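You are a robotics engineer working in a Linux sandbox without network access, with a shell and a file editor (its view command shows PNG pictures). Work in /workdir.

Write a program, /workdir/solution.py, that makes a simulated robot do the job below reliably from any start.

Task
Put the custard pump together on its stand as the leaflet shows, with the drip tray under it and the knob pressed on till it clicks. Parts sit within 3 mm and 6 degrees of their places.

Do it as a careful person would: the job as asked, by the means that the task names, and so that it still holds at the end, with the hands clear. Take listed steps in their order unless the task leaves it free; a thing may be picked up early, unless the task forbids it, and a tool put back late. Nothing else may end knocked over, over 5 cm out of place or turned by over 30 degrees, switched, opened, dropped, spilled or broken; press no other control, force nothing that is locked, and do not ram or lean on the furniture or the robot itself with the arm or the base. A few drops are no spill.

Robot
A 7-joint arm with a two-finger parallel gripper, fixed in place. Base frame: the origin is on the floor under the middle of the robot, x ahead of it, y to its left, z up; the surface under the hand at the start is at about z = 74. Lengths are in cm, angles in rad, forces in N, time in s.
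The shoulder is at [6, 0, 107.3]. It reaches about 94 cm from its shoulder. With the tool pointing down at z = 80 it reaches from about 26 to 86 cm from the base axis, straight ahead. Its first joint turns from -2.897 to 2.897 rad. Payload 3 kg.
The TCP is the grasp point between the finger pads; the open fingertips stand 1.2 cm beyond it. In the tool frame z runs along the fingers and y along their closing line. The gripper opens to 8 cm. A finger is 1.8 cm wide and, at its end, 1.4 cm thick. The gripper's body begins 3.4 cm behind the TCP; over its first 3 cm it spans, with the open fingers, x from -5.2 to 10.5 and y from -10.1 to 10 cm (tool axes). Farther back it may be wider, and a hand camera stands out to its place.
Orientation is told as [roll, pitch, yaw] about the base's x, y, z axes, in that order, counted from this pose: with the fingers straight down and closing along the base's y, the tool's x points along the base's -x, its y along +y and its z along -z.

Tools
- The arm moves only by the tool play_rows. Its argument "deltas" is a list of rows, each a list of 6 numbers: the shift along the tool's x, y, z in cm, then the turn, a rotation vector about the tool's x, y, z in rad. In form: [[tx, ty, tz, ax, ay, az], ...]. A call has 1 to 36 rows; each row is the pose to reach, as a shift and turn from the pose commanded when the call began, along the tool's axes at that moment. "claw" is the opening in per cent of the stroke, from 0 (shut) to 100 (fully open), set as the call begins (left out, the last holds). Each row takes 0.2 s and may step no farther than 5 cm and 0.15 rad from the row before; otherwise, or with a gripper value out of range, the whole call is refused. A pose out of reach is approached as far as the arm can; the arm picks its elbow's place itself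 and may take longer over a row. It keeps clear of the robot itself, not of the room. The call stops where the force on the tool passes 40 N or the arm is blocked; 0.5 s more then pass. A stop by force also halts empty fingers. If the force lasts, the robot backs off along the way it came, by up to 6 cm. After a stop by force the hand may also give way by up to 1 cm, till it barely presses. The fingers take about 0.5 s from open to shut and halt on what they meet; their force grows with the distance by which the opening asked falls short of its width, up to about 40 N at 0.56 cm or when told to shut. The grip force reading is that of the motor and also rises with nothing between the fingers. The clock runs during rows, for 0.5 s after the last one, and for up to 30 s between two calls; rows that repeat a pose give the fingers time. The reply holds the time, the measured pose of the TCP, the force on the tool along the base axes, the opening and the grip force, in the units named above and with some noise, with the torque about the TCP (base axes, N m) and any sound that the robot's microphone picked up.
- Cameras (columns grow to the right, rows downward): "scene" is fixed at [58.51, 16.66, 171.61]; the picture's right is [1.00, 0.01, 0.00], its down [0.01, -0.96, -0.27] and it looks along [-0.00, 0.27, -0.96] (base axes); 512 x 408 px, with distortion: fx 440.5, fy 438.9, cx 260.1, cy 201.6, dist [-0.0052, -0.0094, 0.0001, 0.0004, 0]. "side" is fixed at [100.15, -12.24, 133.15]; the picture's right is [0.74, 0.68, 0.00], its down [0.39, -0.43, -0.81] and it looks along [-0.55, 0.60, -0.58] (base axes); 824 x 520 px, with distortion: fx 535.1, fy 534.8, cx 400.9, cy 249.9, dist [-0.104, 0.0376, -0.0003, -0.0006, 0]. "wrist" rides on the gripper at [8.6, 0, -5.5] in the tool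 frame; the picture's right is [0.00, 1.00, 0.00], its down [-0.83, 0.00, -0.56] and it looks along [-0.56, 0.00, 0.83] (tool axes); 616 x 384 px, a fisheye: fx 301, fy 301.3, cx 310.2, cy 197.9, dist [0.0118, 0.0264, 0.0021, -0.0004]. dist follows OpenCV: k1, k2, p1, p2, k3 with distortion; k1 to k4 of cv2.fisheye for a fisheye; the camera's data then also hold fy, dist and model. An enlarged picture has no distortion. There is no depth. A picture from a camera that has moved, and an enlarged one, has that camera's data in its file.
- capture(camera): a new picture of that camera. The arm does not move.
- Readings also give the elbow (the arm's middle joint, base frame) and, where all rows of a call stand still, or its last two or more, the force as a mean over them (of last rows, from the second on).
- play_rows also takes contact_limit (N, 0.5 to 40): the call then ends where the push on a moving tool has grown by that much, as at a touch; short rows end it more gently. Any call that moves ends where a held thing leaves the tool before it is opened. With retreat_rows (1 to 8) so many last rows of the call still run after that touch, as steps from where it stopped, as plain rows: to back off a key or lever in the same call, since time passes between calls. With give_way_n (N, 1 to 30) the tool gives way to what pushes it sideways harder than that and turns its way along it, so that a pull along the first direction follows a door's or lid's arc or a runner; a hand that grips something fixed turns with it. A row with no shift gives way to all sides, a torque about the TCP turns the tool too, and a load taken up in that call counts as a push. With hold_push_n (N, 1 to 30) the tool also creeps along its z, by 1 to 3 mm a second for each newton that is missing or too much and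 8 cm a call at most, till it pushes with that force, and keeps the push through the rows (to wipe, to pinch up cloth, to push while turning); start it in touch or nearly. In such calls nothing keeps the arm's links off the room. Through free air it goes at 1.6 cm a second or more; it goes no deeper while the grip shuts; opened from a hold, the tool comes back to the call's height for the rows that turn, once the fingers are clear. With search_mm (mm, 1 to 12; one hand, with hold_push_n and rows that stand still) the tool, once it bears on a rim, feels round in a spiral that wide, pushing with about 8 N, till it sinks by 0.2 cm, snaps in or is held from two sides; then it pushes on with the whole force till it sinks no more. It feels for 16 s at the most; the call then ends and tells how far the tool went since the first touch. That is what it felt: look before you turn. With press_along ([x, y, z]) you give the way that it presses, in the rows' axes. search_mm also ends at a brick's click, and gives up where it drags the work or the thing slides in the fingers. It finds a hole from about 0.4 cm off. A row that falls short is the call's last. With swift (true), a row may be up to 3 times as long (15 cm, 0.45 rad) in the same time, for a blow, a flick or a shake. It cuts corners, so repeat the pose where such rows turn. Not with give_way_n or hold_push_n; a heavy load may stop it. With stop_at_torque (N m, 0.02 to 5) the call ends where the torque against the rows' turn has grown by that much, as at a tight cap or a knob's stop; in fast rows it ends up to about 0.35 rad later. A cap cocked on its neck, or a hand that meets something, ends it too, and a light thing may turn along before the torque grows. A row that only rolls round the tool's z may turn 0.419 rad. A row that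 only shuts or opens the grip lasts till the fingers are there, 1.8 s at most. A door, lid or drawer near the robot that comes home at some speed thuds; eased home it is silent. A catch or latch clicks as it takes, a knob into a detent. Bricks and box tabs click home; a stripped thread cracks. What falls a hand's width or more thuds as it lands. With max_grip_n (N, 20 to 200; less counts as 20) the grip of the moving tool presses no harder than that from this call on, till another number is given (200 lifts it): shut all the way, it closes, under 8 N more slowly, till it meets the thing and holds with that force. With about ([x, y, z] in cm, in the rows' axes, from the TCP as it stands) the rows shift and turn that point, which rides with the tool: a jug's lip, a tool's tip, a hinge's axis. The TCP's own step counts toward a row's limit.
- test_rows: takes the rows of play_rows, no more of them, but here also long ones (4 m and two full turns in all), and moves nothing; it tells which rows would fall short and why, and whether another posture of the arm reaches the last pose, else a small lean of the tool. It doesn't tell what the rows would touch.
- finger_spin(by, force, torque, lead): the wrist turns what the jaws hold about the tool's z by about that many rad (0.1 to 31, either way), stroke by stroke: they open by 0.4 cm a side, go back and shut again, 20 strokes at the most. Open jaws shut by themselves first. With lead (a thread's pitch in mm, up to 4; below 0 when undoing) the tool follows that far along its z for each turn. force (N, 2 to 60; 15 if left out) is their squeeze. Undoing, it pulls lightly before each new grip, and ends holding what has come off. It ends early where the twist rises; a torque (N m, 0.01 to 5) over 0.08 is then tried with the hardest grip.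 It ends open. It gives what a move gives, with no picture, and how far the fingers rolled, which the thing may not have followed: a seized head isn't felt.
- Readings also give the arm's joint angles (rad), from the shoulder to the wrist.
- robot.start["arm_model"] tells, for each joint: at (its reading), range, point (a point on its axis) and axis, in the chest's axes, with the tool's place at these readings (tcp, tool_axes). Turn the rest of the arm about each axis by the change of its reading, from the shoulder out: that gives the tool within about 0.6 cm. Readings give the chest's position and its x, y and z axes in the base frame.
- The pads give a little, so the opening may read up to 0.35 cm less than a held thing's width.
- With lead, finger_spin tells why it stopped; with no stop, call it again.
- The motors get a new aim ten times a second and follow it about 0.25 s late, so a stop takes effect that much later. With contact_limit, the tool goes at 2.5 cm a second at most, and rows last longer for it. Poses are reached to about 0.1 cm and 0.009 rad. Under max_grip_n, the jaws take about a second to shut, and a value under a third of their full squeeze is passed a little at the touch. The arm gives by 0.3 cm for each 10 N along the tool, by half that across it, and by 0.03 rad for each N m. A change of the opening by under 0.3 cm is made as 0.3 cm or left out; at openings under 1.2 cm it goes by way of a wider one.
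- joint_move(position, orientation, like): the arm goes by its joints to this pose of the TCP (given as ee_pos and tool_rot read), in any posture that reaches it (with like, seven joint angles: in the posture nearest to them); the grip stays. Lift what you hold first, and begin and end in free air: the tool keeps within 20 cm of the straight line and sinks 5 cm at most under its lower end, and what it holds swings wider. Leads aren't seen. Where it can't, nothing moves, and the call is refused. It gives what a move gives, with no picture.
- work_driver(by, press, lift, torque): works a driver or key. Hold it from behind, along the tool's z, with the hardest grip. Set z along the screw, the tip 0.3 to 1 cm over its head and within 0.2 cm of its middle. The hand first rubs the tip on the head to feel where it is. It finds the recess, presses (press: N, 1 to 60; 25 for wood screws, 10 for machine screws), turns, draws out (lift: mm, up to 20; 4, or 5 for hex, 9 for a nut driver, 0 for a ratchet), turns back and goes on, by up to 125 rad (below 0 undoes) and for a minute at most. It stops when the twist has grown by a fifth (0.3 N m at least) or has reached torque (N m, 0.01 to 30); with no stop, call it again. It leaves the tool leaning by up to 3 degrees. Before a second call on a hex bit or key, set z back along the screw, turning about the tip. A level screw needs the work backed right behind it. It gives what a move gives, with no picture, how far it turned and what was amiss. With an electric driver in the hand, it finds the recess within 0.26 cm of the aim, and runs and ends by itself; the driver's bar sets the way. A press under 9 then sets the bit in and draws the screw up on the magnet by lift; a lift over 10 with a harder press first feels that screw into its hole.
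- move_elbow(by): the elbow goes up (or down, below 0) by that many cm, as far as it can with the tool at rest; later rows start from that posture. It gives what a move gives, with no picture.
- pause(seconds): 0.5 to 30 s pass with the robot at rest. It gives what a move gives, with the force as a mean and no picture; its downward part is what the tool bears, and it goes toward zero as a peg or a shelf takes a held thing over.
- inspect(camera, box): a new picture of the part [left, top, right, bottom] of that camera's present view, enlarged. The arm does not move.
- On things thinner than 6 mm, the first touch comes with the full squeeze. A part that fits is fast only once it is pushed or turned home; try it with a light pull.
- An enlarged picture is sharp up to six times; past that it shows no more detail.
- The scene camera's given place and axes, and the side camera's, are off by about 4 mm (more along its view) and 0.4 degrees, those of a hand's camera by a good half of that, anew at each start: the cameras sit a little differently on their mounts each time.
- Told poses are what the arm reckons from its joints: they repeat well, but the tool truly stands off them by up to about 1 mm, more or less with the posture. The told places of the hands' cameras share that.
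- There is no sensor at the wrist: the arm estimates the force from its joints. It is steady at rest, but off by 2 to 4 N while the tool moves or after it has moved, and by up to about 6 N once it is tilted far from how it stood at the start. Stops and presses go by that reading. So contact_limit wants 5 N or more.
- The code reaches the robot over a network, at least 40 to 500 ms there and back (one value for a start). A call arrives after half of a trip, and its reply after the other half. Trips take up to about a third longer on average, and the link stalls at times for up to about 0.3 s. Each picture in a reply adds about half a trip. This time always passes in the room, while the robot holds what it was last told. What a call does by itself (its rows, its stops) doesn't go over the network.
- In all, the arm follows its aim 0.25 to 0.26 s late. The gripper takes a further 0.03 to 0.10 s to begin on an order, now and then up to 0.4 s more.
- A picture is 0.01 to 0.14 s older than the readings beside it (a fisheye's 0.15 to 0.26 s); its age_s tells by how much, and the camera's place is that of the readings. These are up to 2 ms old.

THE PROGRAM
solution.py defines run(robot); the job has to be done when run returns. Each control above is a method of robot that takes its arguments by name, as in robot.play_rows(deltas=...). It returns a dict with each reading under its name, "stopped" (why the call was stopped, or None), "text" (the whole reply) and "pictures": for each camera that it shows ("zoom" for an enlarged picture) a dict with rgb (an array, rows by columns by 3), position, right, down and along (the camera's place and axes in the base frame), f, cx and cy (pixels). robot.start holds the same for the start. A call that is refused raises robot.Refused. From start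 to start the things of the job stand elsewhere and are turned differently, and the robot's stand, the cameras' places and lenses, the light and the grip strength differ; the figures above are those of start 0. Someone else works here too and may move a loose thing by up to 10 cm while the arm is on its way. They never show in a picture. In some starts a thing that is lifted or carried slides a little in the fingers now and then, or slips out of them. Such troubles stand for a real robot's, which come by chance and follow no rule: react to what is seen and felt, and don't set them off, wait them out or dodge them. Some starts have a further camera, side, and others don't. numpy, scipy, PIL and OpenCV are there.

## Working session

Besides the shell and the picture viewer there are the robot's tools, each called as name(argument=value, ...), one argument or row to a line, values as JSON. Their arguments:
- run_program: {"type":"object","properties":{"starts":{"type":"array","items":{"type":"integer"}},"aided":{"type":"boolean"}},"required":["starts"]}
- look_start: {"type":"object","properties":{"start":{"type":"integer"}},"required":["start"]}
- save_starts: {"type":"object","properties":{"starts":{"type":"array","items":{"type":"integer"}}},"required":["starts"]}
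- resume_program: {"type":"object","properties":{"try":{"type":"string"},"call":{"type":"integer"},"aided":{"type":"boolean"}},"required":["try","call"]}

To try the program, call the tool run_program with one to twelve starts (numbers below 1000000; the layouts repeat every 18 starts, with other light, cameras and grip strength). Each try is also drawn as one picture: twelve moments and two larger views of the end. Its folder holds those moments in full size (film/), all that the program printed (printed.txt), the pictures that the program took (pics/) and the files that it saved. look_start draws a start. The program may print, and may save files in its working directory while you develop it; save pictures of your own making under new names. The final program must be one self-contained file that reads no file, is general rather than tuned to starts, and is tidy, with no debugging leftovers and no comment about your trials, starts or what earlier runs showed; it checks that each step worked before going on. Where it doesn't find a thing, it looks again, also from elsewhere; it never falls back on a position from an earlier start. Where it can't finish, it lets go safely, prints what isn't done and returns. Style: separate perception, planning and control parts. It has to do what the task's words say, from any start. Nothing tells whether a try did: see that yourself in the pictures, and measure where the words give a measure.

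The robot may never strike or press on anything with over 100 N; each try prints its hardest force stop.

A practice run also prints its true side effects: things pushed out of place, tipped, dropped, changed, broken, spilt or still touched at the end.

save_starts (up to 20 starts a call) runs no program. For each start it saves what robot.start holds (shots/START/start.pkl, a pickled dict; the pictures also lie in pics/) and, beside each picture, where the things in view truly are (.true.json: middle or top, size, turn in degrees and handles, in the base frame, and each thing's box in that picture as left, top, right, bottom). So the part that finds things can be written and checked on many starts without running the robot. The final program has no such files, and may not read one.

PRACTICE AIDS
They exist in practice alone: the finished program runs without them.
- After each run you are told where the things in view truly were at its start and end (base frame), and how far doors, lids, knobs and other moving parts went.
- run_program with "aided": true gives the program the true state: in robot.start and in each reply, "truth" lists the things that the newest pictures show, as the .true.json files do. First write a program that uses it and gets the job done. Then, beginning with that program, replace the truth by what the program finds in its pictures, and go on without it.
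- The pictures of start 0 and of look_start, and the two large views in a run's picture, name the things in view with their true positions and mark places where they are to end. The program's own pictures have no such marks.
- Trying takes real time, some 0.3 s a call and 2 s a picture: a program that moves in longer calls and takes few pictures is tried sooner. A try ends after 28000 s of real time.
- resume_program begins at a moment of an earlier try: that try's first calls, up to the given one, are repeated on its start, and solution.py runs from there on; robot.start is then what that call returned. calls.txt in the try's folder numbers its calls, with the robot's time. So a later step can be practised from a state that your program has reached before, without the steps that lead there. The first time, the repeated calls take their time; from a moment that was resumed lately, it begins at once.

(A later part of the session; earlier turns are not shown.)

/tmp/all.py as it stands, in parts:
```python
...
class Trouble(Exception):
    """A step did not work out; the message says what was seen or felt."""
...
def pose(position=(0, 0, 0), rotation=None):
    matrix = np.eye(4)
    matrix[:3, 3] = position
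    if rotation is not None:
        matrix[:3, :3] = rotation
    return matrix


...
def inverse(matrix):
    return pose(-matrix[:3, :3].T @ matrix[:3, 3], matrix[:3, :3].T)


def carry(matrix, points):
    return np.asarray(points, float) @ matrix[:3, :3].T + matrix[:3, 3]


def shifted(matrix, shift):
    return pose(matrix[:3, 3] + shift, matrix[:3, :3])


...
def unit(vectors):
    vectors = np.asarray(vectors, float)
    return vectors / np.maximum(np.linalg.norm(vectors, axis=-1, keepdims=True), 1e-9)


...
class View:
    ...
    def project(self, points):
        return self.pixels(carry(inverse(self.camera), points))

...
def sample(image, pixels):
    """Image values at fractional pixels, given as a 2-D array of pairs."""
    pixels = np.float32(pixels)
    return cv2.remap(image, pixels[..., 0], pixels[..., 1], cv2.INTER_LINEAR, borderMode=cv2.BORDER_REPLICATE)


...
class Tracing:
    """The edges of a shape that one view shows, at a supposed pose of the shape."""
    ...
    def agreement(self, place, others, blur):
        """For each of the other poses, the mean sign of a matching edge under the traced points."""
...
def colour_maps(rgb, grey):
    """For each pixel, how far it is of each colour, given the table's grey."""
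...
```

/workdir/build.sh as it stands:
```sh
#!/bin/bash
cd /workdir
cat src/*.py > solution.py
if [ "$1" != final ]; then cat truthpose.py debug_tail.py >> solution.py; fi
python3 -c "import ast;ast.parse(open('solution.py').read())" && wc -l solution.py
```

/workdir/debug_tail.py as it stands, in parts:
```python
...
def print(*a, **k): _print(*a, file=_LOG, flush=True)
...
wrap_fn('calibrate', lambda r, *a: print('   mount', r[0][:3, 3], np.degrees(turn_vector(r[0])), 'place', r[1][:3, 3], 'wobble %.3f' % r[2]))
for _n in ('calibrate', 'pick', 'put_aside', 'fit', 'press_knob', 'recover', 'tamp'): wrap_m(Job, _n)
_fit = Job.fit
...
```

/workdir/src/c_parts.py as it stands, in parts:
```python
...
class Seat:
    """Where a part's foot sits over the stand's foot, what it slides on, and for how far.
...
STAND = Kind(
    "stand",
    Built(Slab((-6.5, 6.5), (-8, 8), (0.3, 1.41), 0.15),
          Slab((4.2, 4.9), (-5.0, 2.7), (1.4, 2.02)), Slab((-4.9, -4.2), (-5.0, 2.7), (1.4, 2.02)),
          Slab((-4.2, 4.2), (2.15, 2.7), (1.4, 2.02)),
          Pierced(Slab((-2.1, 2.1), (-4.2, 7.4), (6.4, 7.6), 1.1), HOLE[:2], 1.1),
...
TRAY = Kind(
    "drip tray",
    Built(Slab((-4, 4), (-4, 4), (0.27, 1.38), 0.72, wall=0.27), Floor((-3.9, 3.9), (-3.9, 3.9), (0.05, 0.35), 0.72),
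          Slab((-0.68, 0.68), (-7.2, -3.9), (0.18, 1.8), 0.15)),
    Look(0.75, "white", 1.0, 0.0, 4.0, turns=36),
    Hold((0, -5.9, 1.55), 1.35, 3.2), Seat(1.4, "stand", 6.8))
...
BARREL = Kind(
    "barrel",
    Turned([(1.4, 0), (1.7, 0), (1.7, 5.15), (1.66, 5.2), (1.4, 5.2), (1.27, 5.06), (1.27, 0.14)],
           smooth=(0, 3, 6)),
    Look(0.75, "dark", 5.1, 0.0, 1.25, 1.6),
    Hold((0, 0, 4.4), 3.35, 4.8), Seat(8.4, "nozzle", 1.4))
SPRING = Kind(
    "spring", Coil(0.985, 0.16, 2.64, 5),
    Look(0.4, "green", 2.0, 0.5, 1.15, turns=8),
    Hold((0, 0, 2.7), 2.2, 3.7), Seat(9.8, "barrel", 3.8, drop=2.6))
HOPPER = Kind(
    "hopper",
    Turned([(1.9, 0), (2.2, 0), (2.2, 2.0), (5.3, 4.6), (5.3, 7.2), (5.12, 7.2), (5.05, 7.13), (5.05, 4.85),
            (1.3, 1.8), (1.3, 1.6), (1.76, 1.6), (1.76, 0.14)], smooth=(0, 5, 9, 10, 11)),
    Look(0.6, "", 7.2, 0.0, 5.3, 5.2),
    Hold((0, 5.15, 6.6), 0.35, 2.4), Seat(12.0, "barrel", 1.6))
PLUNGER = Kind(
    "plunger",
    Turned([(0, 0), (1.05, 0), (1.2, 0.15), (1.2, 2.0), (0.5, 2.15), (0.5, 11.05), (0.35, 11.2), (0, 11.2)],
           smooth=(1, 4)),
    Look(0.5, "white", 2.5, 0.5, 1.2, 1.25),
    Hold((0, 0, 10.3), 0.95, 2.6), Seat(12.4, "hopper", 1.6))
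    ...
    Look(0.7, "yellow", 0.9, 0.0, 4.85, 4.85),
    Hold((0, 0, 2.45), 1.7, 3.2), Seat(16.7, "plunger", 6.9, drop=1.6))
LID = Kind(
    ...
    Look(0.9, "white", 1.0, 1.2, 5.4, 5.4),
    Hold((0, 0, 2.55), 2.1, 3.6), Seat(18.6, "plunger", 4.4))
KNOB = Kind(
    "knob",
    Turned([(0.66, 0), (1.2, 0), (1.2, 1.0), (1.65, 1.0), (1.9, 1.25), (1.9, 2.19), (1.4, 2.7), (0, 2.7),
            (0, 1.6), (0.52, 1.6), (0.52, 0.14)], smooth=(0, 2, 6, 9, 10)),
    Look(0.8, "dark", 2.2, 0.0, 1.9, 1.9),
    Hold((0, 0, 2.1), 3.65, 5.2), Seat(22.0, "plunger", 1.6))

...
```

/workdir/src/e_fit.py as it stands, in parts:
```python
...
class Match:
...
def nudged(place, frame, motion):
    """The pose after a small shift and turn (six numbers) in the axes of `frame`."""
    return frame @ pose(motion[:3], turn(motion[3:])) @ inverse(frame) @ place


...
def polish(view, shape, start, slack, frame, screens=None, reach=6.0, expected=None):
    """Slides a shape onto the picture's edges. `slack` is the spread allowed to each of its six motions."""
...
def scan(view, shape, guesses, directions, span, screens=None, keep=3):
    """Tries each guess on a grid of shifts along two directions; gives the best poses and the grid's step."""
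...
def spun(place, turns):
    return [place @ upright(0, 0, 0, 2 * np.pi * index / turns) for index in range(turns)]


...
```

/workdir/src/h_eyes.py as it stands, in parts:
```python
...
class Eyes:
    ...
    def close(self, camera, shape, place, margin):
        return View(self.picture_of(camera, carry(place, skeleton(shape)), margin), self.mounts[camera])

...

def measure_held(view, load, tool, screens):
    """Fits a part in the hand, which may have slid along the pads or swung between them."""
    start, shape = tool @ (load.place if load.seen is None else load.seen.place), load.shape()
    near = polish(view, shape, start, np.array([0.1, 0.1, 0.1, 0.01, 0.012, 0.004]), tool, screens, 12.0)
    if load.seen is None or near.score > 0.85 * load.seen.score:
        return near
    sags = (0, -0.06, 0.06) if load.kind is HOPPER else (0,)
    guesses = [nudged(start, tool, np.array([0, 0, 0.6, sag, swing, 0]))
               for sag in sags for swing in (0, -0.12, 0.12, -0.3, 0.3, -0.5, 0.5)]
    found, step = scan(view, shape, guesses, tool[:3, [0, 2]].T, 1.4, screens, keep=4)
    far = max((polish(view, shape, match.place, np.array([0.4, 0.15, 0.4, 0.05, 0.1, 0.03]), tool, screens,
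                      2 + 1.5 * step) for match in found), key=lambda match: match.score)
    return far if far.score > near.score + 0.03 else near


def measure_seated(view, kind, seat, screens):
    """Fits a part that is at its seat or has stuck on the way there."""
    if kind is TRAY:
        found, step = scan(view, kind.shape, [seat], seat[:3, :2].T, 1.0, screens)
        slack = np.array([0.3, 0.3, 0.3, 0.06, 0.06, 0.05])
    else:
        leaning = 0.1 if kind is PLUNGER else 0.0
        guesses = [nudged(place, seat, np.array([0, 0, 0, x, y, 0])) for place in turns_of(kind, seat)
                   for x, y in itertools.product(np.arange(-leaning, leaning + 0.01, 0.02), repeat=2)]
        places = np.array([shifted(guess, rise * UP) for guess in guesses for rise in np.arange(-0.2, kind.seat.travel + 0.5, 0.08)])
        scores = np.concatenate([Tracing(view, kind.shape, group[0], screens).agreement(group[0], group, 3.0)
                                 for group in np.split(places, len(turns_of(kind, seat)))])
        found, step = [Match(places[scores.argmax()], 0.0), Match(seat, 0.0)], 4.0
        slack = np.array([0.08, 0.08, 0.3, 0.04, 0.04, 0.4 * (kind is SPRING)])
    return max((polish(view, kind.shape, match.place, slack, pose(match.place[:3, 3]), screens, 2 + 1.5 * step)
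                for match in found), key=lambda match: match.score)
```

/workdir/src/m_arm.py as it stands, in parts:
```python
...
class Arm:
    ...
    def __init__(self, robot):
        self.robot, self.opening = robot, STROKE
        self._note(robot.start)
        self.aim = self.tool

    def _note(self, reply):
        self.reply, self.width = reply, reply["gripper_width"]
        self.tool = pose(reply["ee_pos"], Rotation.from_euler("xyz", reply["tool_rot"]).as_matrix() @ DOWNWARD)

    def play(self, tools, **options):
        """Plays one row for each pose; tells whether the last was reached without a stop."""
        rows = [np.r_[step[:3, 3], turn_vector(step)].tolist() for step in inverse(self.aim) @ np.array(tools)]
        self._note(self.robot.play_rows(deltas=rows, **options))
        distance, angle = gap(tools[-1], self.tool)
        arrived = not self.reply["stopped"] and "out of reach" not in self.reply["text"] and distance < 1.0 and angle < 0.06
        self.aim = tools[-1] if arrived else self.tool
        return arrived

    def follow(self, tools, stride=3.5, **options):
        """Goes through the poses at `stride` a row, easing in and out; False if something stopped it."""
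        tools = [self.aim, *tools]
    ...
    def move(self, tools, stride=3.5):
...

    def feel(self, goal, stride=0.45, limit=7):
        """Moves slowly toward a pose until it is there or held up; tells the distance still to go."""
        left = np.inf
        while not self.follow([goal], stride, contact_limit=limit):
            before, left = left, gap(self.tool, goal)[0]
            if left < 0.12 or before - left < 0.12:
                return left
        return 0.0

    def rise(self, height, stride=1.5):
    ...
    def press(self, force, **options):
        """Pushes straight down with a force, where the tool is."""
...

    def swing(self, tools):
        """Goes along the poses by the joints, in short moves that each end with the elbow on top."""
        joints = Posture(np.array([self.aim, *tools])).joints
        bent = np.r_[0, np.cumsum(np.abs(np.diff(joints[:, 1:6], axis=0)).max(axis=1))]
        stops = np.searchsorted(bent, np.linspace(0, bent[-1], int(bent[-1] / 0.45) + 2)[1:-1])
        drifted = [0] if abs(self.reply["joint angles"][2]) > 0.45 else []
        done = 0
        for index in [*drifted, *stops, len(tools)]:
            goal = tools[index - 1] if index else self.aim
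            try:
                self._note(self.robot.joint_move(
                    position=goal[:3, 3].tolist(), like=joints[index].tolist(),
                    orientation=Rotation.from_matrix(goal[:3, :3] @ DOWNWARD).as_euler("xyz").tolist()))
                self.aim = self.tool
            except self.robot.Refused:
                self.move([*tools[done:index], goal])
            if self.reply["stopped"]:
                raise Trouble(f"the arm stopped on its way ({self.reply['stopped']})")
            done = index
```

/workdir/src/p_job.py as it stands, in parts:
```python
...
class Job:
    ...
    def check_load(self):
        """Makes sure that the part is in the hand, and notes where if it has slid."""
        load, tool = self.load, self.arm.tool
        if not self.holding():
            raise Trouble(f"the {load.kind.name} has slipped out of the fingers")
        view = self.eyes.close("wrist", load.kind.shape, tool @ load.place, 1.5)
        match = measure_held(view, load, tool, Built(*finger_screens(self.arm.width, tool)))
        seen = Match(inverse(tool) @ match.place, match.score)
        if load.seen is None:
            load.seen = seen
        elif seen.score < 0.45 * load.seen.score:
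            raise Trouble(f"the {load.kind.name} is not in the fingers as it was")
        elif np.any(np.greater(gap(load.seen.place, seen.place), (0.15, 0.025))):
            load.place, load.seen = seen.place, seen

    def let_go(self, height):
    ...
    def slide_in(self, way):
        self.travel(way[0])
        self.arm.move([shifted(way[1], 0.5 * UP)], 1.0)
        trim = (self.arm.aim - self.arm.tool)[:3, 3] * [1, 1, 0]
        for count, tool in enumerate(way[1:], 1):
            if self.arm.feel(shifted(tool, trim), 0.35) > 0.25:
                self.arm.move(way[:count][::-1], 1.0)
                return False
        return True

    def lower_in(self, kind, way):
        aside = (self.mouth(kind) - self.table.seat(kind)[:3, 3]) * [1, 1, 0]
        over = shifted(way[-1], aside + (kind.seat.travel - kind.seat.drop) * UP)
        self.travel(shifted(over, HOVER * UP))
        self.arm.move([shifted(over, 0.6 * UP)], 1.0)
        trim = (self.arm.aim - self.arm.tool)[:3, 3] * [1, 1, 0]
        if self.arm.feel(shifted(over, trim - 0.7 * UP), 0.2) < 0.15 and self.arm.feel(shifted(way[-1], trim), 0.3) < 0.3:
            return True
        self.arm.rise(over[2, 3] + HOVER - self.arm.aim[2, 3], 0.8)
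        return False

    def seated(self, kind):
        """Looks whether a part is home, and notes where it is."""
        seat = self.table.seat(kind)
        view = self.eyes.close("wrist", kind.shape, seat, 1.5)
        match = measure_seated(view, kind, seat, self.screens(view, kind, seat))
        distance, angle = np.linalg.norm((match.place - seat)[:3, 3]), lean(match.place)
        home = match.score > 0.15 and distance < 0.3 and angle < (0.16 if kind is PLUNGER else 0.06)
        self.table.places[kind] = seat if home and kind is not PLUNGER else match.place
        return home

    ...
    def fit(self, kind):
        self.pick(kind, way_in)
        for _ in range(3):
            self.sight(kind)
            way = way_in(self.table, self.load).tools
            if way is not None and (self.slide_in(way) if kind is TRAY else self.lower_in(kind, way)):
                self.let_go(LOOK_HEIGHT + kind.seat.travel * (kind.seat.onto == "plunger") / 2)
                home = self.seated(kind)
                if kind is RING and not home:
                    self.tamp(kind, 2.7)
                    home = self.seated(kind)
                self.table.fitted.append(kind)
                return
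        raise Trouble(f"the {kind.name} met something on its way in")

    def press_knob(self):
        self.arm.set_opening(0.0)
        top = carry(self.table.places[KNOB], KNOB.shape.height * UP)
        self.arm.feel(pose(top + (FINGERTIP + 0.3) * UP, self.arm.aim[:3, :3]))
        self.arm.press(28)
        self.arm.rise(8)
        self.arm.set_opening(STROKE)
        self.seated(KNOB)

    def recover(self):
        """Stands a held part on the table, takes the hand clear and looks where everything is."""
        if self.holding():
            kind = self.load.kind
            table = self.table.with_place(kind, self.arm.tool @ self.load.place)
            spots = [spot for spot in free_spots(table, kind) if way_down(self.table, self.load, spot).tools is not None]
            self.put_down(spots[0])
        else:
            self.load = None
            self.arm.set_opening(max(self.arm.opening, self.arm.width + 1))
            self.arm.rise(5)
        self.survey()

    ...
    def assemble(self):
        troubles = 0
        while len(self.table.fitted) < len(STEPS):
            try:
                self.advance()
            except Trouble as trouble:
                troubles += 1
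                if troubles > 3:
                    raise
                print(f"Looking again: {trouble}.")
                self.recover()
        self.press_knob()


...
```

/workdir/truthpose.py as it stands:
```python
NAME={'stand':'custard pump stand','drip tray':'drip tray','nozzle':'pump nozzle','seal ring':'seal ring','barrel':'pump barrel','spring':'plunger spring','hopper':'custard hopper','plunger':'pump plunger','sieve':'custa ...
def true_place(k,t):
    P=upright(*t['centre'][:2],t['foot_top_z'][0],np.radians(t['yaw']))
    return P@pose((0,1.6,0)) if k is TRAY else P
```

View /tmp/m.jpg

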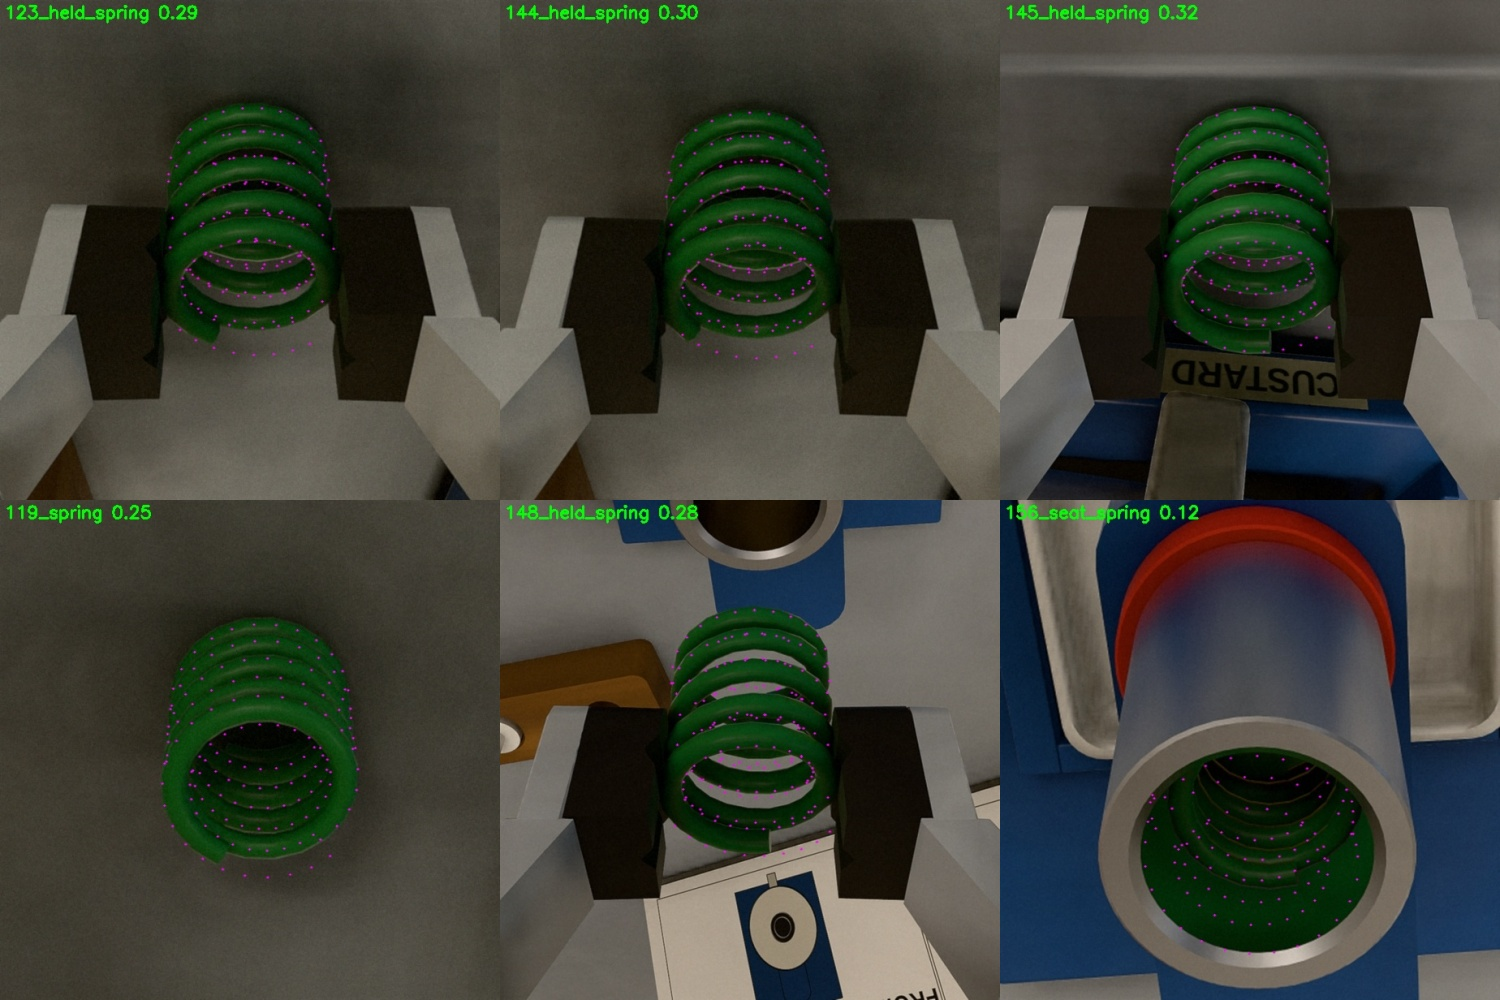

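```bash
cd /workdir && cat > solution.py <<'E'
import numpy as np
def show(tag, r):
    print(tag, r['clock'], r['ee_pos'], r['gripper_width'], r['grasp_force'], [l for l in r['text'].split('\n') if l.startswith(('heard', 'stopped'))], [(t['foot_top_z'], t['tilt']) for t in r.get('truth') or [] if 'spring' in t['name']])
def run(robot):
    show('deeper', robot.play_rows(deltas=[[0,0,0.5,0,0,0],[0,0,1.0,0,0,0],[0,0,1.0,0,0,0]]))
    for attempt in range(3):
        show('grip', robot.play_rows(deltas=[[0]*6], claw=0))
        for k in range(4):
            r = robot.play_rows(deltas=[[0,0,-z,0,0,0] for z in (1,3,5,5)]); show(k, r)
            if r['stopped']: return
        show('down', robot.play_rows(deltas=[[0,0,z,0,0,0] for z in (1,3,6.5,10,13,16,17.5,17.5)]))
        show('feel', robot.play_rows(deltas=[[0,0,z,0,0,0] for z in np.arange(0.3,2.6,0.3).tolist()], contact_limit=7))
        r = robot.play_rows(deltas=[[0]*6], claw=46); show('open', r)
        show('back', robot.play_rows(deltas=[[0,0,r['ee_pos'][2]-75.7,0,0,0]]*3))
E
```

```text
(no output)
```

resume_program(
  try="014_start6",
  call=121,
  aided=true,
)

```text
start 6: the program ran to its end; ended at 221 s after 4 calls; force stops 0; side effects: none; picture: runs/018_start6/film.png
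truly, at the start (base frame, cm): custard pump stand middle [59.9, 39.1, 77.8], turned -49.0 degrees; drip tray middle [35.7, 36.1, 74.9], turned 35.0 degrees; pump nozzle middle [44.4, 43.4, 76.4], turned 71.0 degrees; seal ring middle [65.9, 8.2, 74.4], turned 20.0 degrees; pump barrel middle [63.3, 15.4, 76.6], turned 105.0 degrees; plunger spring middle [60.2, 23.9, 75.3], turned 18.0 degrees; custard hopper middle [48.0, 59.8, 77.6], turned 134.0 degrees; pump plunger middle [75.7, 22.8, 80.1], turned -42.0 degrees; custard sieve middle [36.5, 54.3, 75.0], turned 45.0 degrees; hopper lid middle [46.3, 25.5, 75.3], turned -17.0 degrees; plunger knob middle [79.2, 32.4, 75.3], turned -14.0 degrees; tartlet middle [73.8, -1.8, 75.5], turned 135.0 degrees; tartlet middle [79.8, 4.1, 75.5], turned -175.0 degrees
truly, at the end (base frame, cm): custard pump stand middle [59.9, 39.1, 77.8], turned -49.0 degrees; drip tray middle [57.3, 36.7, 76.4], turned -49.0 degrees; pump nozzle middle [58.4, 37.8, 81.4], turned 57.0 degrees; seal ring middle [58.4, 37.7, 82.0], turned 98.0 degrees; pump barrel middle [58.4, 37.8, 85.0], turned 120.0 degrees; plunger spring middle [61.4, 21.4, 75.7], turned 11.0 degrees; custard hopper middle [48.0, 59.8, 77.6], turned 134.0 degrees; pump plunger middle [75.7, 22.8, 80.1], turned -42.0 degrees; custard sieve middle [36.5, 54.3, 75.0], turned 45.0 degrees; hopper lid middle [46.3, 25.5, 75.3], turned -17.0 degrees; plunger knob middle [79.2, 32.4, 75.3], turned -14.0 degrees; pump parts holder middle [73.6, 24.6, 75.1], turned -42.0 degrees; tartlet middle [79.8, 4.1, 75.5], turned -175.0 degrees; narrow tray middle [82.7, 7.1, 74.4], turned -45.0 degrees; tartlet middle [85.7, 10.0, 75.5], turned -125.0 degrees; tartlet middle [73.8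, -1.8, 75.5], turned 135.0 degrees
deeper 216.3 [60.18, 24.15, 75.69] 3.69 0.0 [] [([74.0, 76.6], 0)]
grip 217.8 [60.17, 24.15, 75.68] 2.24 36.1 [] [([74.0, 76.6], 0)]
0 219.4 [60.19, 24.15, 80.74] 2.24 35.2 [] [([79.0, 81.7], 0)]
1 221.2 [60.25, 24.15, 85.69] 0.0 27.8 ['heard: thud', 'stopped in row 4: the held thing left the tool; the commanded pose is now the measured one'] [([73.8, 77.6], 49)]
```

```bash
cd /workdir && python3 - <<'E'
import re
def sub(path, old, new, n=1):
    s = open(path).read(); assert s.count(old) >= 1, (path, old); open(path, 'w').write(s.replace(old, new) if n == 0 else s.replace(old, new, n))
c='src/c_parts.py'
sub(c, 'Seat(12.0, "barrel", 1.6)', 'Seat(12.2, "barrel", 1.4)')
sub(c, '(1.3, 1.8), (1.3, 1.6), (1.76, 1.6), (1.76, 0.14)]', '(1.3, 1.8), (1.3, 1.4), (1.76, 1.4), (1.76, 0.14)]')
sub(c, 'Seat(16.7, "plunger", 6.9, drop=1.6)', 'Seat(16.8, "plunger", 6.8, drop=1.7)')
sub(c, 'Seat(18.6, "plunger", 4.4)', 'Seat(18.8, "plunger", 4.2)')
sub(c, '(0, 1.6), (0.52, 1.6), (0.52, 0.14)]', '(0, 1.05), (0.52, 1.05), (0.52, 0.14)]')
sub(c, 'Seat(22.0, "plunger", 1.6)', 'Seat(22.55, "plunger", 1.05)')
m='src/m_arm.py'
sub(m, '''        self.robot, self.opening = robot, STROKE
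''', '''        self.robot, self.opening, self.clicks = robot, STROKE, 0
''')
sub(m, '''@ DOWNWARD)

    def play''', '''@ DOWNWARD)
        self.clicks += any(line.startswith("heard") and ("snap" in line or "click" in line)
                           for line in reply["text"].splitlines())

    def play''')
sub(m, '''        self.aim = tools[-1] if arrived else self.tool
        return arrived
''', '''        self.aim = tools[-1] if arrived else self.tool
        if "left the tool" in (self.reply["stopped"] or ""):
            raise Trouble("the part has slipped out of the fingers")
        return arrived
''')
sub(m, '''        """Moves slowly toward a pose until it is there or held up; tells the distance still to go."""
        left = np.inf
        while not self.follow([goal], stride, contact_limit=limit):
            before, left = left, gap(self.tool, goal)[0]
            if left < 0.12 or before - left < 0.12:
                return left
        return 0.0
''', '''        """Moves slowly toward a pose until it is there or held up; tells by how much it fell short."""
        way, short = unit((goal - self.aim)[:3, 3]), np.inf
        while True:
            unstopped = self.follow([goal], stride, contact_limit=limit)
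            before, short = short, (goal - self.tool)[:3, 3] @ way
            if unstopped or short < 0.12 or before - short < 0.12:
                return short
''')
h='src/h_eyes.py'
s=open(h).read()
i=s.index('def measure_held'); 
s=s[:i]+'''def measure_held(view, load, tool, screens):
    """Fits a part in the hand, which may have slid along the pads or swung between them."""
    shape = load.shape()
    if load.seen is None:
        return polish(view, shape, tool @ load.place, np.array([0.1, 0.1, 0.1, 0.01, 0.012, 0.004]), tool, screens, 12.0)
    start, sagging = tool @ load.seen.place, load.kind is HOPPER
    near = polish(view, shape, start, np.array([0.1, 0.01, 0.1, 0.01 * sagging, 0.012, 0]), tool, screens, 12.0)
    if near.score > 0.85 * load.seen.score:
        return near
    guesses = [nudged(start, tool, np.array([0, 0, 0.6, sag, swing, 0]))
               for sag in ((0, -0.06, 0.06) if sagging else (0,)) for swing in (0, -0.12, 0.12, -0.3, 0.3, -0.5, 0.5)]
    found, step = scan(view, shape, guesses, tool[:3, [0, 2]].T, 1.4, screens, keep=4)
    slack = np.array([0.4, 0.02 + 0.1 * sagging, 0.4, 0.05 * sagging, 0.1, 0.03 * sagging])
    far = max((polish(view, shape, match.place, slack, tool, screens, 2 + 1.5 * step) for match in found),
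              key=lambda match: match.score)
    return far if far.score > near.score + 0.03 else near


def measure_seated(view, kind, seat, screens):
    """Fits a part that is at its seat or has stuck on the way there."""
    if kind is TRAY:
        on_rails = [nudged(seat, seat, np.array([0, 0, 0.3, 0, roll, 0])) for roll in (-0.075, 0.075)]
        found, step = scan(view, kind.shape, [seat, *on_rails], seat[:3, :2].T, 0.8, screens, keep=6)
        slack = np.array([0.2, 0.2, 0.05, 0.02, 0.01, 0.03])
    else:
        leaning = 0.1 if kind is PLUNGER else 0.0
        places = np.array([nudged(seat, seat, np.array([0, 0, rise, x, y, 0]))
                           for x, y in itertools.product(np.arange(-leaning, leaning + 0.01, 0.02), repeat=2)
                           for rise in np.arange(-0.2, kind.seat.travel + 0.5, 0.08)])
        scores = Tracing(view, kind.shape, seat, screens).agreement(seat, places, 3.0)
        found, step = [Match(places[scores.argmax()], 0.0), Match(seat, 0.0)], 4.0
        slack = np.array([0.08, 0.08, 0.3, 0.04, 0.04, 0])
    return max((polish(view, kind.shape, match.place, slack, pose(match.place[:3, 3]), screens, 2 + 1.5 * step)
                for match in found), key=lambda match: match.score)


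def spring_is_in(view, barrel):
    """Whether the barrel's mouth shows green, with none of it standing over the rim."""
    green = colour_maps(view.rgb, np.full(3, 100))["green"]
    rays = np.array([place[:3, 0] for place in spun(barrel, 36)])
    radii = np.array([0.4, 0.7, 1.0, 1.55])[:, None, None]
    shares = sample(green, view.project(carry(barrel, BARREL.shape.height * UP) + radii * rays)).mean(axis=1)
    return shares[:3].mean() > 0.3 and shares[3] < 0.1
'''
open(h,'w').write(s)
p='src/p_job.py'
sub(p, '''            load.place, load.seen = seen.place, seen
''', '''            load.place, load.seen = seen.place @ inverse(load.seen.place) @ load.place, seen
''')
sub(p, '''        for count, tool in enumerate(way[1:], 1):
            if self.arm.feel(shifted(tool, trim), 0.35) > 0.25:
                self.arm.move(way[:count][::-1], 1.0)
                return False
        return True
''', '''        across = self.table.places[STAND][:3, 0]
        for count, (before, tool) in enumerate(zip(way, way[1:]), 1):
            lowering = before[2, 3] > tool[2, 3] + 0.5
            for aside in (0, 0.25, -0.25, 0.5, -0.5) if lowering else (0,):
                if aside:
                    self.arm.move([shifted(tool, trim + aside * across + UP)], 0.8)
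                if self.arm.feel(shifted(tool, trim + aside * across), 0.35) < 0.2 + 0.15 * (not lowering):
                    trim = trim + aside * across
                    break
            else:
                self.arm.move(way[:count][::-1], 1.0)
                return False
        return True
''')
sub(p, '''        if self.arm.feel(shifted(over, trim - 0.7 * UP), 0.2) < 0.15 and self.arm.feel(shifted(way[-1], trim), 0.3) < 0.3:
            return True
''', '''        clicks = self.arm.clicks
        if self.arm.feel(shifted(over, trim - 0.7 * UP), 0.2) < 0.3:
            if self.press_home(clicks) if kind is KNOB else self.arm.feel(shifted(way[-1], trim), 0.3) < 0.3:
                return True
''')
sub(p, '''    def seated(self, kind):
        """Looks whether a part is home, and notes where it is."""
        seat = self.table.seat(kind)
        view = self.eyes.close("wrist", kind.shape, seat, 1.5)
''', '''    def press_home(self, clicks):
        """Presses the held knob down, harder each time, until one more click has been heard."""
        start = self.arm.aim
        for force in (16, 30, 30):
            if self.arm.clicks == clicks:
                self.arm.press(force)
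        if self.arm.clicks == clicks:
            self.arm.follow([shifted(self.arm.tool, -1.2 * UP)], 0.1)
        self.arm.move([start], 0.3)
        return self.arm.clicks > clicks

    def seated(self, kind):
        """Looks whether a part is home, and notes where it is."""
        seat = self.table.seat(kind)
        if kind is SPRING:
            self.table.places[kind], barrel = seat, self.table.places[BARREL]
            return spring_is_in(self.eyes.close("wrist", BARREL.shape, barrel, 1.0), barrel)
        view = self.eyes.close("wrist", kind.shape, seat, 1.5)
''')
s=open(p).read()
i=s.index('    def press_knob'); j=s.index('    def recover')
s=s[:i]+s[j:]
s=s.replace('''                if troubles > 3:''','''                if troubles > 10:''').replace('        self.press_knob()\n','        self.arm.rise(6)\n')
s=s.replace('''                self.table.fitted.append(kind)
''','''                print('   HOME', home)
                self.table.fitted.append(kind)
''')
open(p,'w').write(s)
sub('debug_tail.py', "'press_knob', ", "'press_home', ")
E
grep -n "press" src/m_arm.py; ./build.sh
```

```text
76:    def press(self, force, **options):
78:        self.play([self.aim] * 10, hold_push_n=force, press_along=(-self.aim[2, :3]).tolist(), **options)
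1950 solution.py
```

```bash
cd /workdir && cat > solution.py <<'E'
import numpy as np
def show(tag, r):
    print(tag, r['ee_pos'], r['wrist_force'], r['gripper_width'], [l for l in r['text'].split('\n') if l.split(':')[0] not in ('clock','ee_pos','tool_rot','wrist_force','wrist_torque','gripper_width','grasp_force','joint angles','elbow','chest position','chest axes',"joints allow a turn about the tool's z of")], [(t['foot_top_z']) for t in r.get('truth') or [] if 'knob' in t['name']], r.get('heard'))
def run(robot):
    for f in (16, 30):
        r = robot.play_rows(deltas=[[0]*6]*10, hold_push_n=f); show(f, r)
    show('still', robot.play_rows(deltas=[[0]*6]*3))
    show('open', robot.play_rows(deltas=[[0]*6]*1, claw=65))
    show('still', robot.play_rows(deltas=[[0]*6]*3))
    for k in range(3): show('up1', robot.play_rows(deltas=[[0,0,-1,0,0,0]]*3))
E
```

```text
(no output)
```

resume_program(
  try="014_start0",
  call=254,
  aided=true,
)

```text
start 0: the program ran to its end; ended at 494 s after 8 calls; force stops 0; side effects: none; picture: runs/019_start0/film.png
truly, at the start (base frame, cm): custard pump stand middle [51.3, 35.2, 77.8], turned -54.0 degrees; drip tray middle [66.1, 18.0, 74.9], turned 47.0 degrees; pump nozzle middle [60.6, 48.2, 76.4], turned 175.0 degrees; seal ring middle [60.5, 12.2, 74.4], turned 54.0 degrees; pump barrel middle [76.7, 24.2, 76.6], turned 83.0 degrees; plunger spring middle [40.9, 28.0, 75.3], turned 61.0 degrees; custard hopper middle [49.0, 58.6, 77.6], turned -26.0 degrees; pump plunger middle [74.7, 34.2, 80.1], turned -45.0 degrees; custard sieve middle [29.8, 57.0, 75.0], turned -117.0 degrees; hopper lid middle [38.0, 44.7, 75.3], turned -53.0 degrees; plunger knob middle [68.8, 26.8, 75.3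], turned -26.0 degrees; pump parts holder middle [72.7, 36.1, 75.1], turned -45.0 degrees
truly, at the end (base frame, cm): custard pump stand middle [51.3, 35.2, 77.8], turned -54.0 degrees; drip tray middle [48.4, 33.2, 76.7], turned -53.0 degrees; seal ring middle [49.7, 34.1, 82.0], turned 66.0 degrees; pump barrel middle [49.7, 34.1, 85.0], turned 68.0 degrees; custard hopper middle [49.7, 34.2, 89.8], turned -39.0 degrees; pump plunger middle [49.7, 34.1, 92.0], turned -31.0 degrees; hopper lid middle [49.7, 34.1, 94.1], turned -113.0 degrees; plunger knob middle [49.7, 34.1, 97.9], turned 34.0 degrees; pump parts holder middle [72.7, 36.1, 75.1], turned -45.0 degrees; custard pump leaflet middle [74.1, 66.9, 87.3], turned -31.0 degrees
16 [49.82, 34.26, 98.98] [-1.4, 1.8, 15.0] 3.63 ['mean force: [-1.28, 1.77, 14.62]'] [[96.7, 99.4]] None
30 [49.83, 34.24, 98.88] [-1.3, 2.1, 30.4] 3.63 ['mean force: [-1.52, 2.14, 28.85]', 'heard: snap'] [[96.6, 99.3]] snap
still [49.84, 34.24, 98.88] [-1.2, 2.2, 30.3] 3.63 ['mean force: [-1.26, 2.27, 30.45]'] [[96.6, 99.3]] None
open [49.87, 34.26, 98.84] [-1.3, 2.0, 0.8] 5.24 ['mean force: [-1.89, 1.88, 0.81]'] [[96.6, 99.3]] None
still [49.87, 34.26, 98.85] [-1.1, 2.2, 0.7] 5.24 ['mean force: [-1.26, 2.18, 0.76]'] [[96.6, 99.3]] None
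up1 [49.77, 34.2, 98.42] [-0.5, 0.8, 0.1] 5.24 ['mean force: [-0.66, 0.86, -0.11]'] [[96.6, 99.3]] None
up1 [49.88, 34.33, 99.43] [-0.1, 1.3, -0.9] 5.24 ['mean force: [-0.03, 1.32, -0.69]'] [[96.6, 99.3]] None
up1 [50.04, 34.46, 100.37] [0.3, -0.1, -1.1] 5.24 ['mean force: [-0.01, -0.21, -0.85]'] [[96.6, 99.3]] None
```

```bash
cd /workdir && python3 - <<'E'
def sub(path, old, new, n=1):
    s = open(path).read(); assert s.count(old) >= 1, (path, old); open(path, 'w').write(s.replace(old, new, n))
p='src/p_job.py'
s=open(p).read(); i=s.index('        start = self.arm.aim\n        for force in'); j=s.index('        return self.arm.clicks > clicks')
s=s[:i]+'''        for force in (20, 30, 36):
            if self.arm.clicks == clicks:
                self.arm.follow([shifted(self.arm.aim, -2.4 * UP)], 0.15, contact_limit=force)
'''+s[j:]
open(p,'w').write(s)
m='src/m_arm.py'
s=open(m).read(); i=s.index('    def press('); j=s.index('    def swing(')
open(m,'w').write(s[:i]+s[j:])
E
cat > S <<'E'
#!/bin/bash
# S run: events of every start of a run
for d in /workdir/runs/$1_start*; do echo "== $(basename $d) $(tail -1 $d/log.txt)"; 
grep -a "^TROUBLE in \(fit\|put_aside\|recover\|calibrate\)\|^Looking\|heard\|MISSING\|^PUT_ASIDE\|HOME False\|^TAMP\|Error\|Trouble:\|^Not done\|stopped.*force[^ ]" $d/log.txt | grep -av "^TROUBLE" | sed 's/; the commanded pose is now the measured one//; s/ q3=[-0-9.]*//; s/ F\[[^]]*\]//' | cut -c1-${W:-140}; 
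grep -a "^   held" $d/log.txt | awk '{l=$0; if (match(l,/slid \[[^]]*\]/)) {s=substr(l,RSTART+6,RLENGTH-7); n=split(s,a," "); if (a[1]^2+a[3]^2>0.06) print l}}' | cut -c1-${W:-140}; done
E
chmod +x S; ./build.sh
```

```text
1941 solution.py
```

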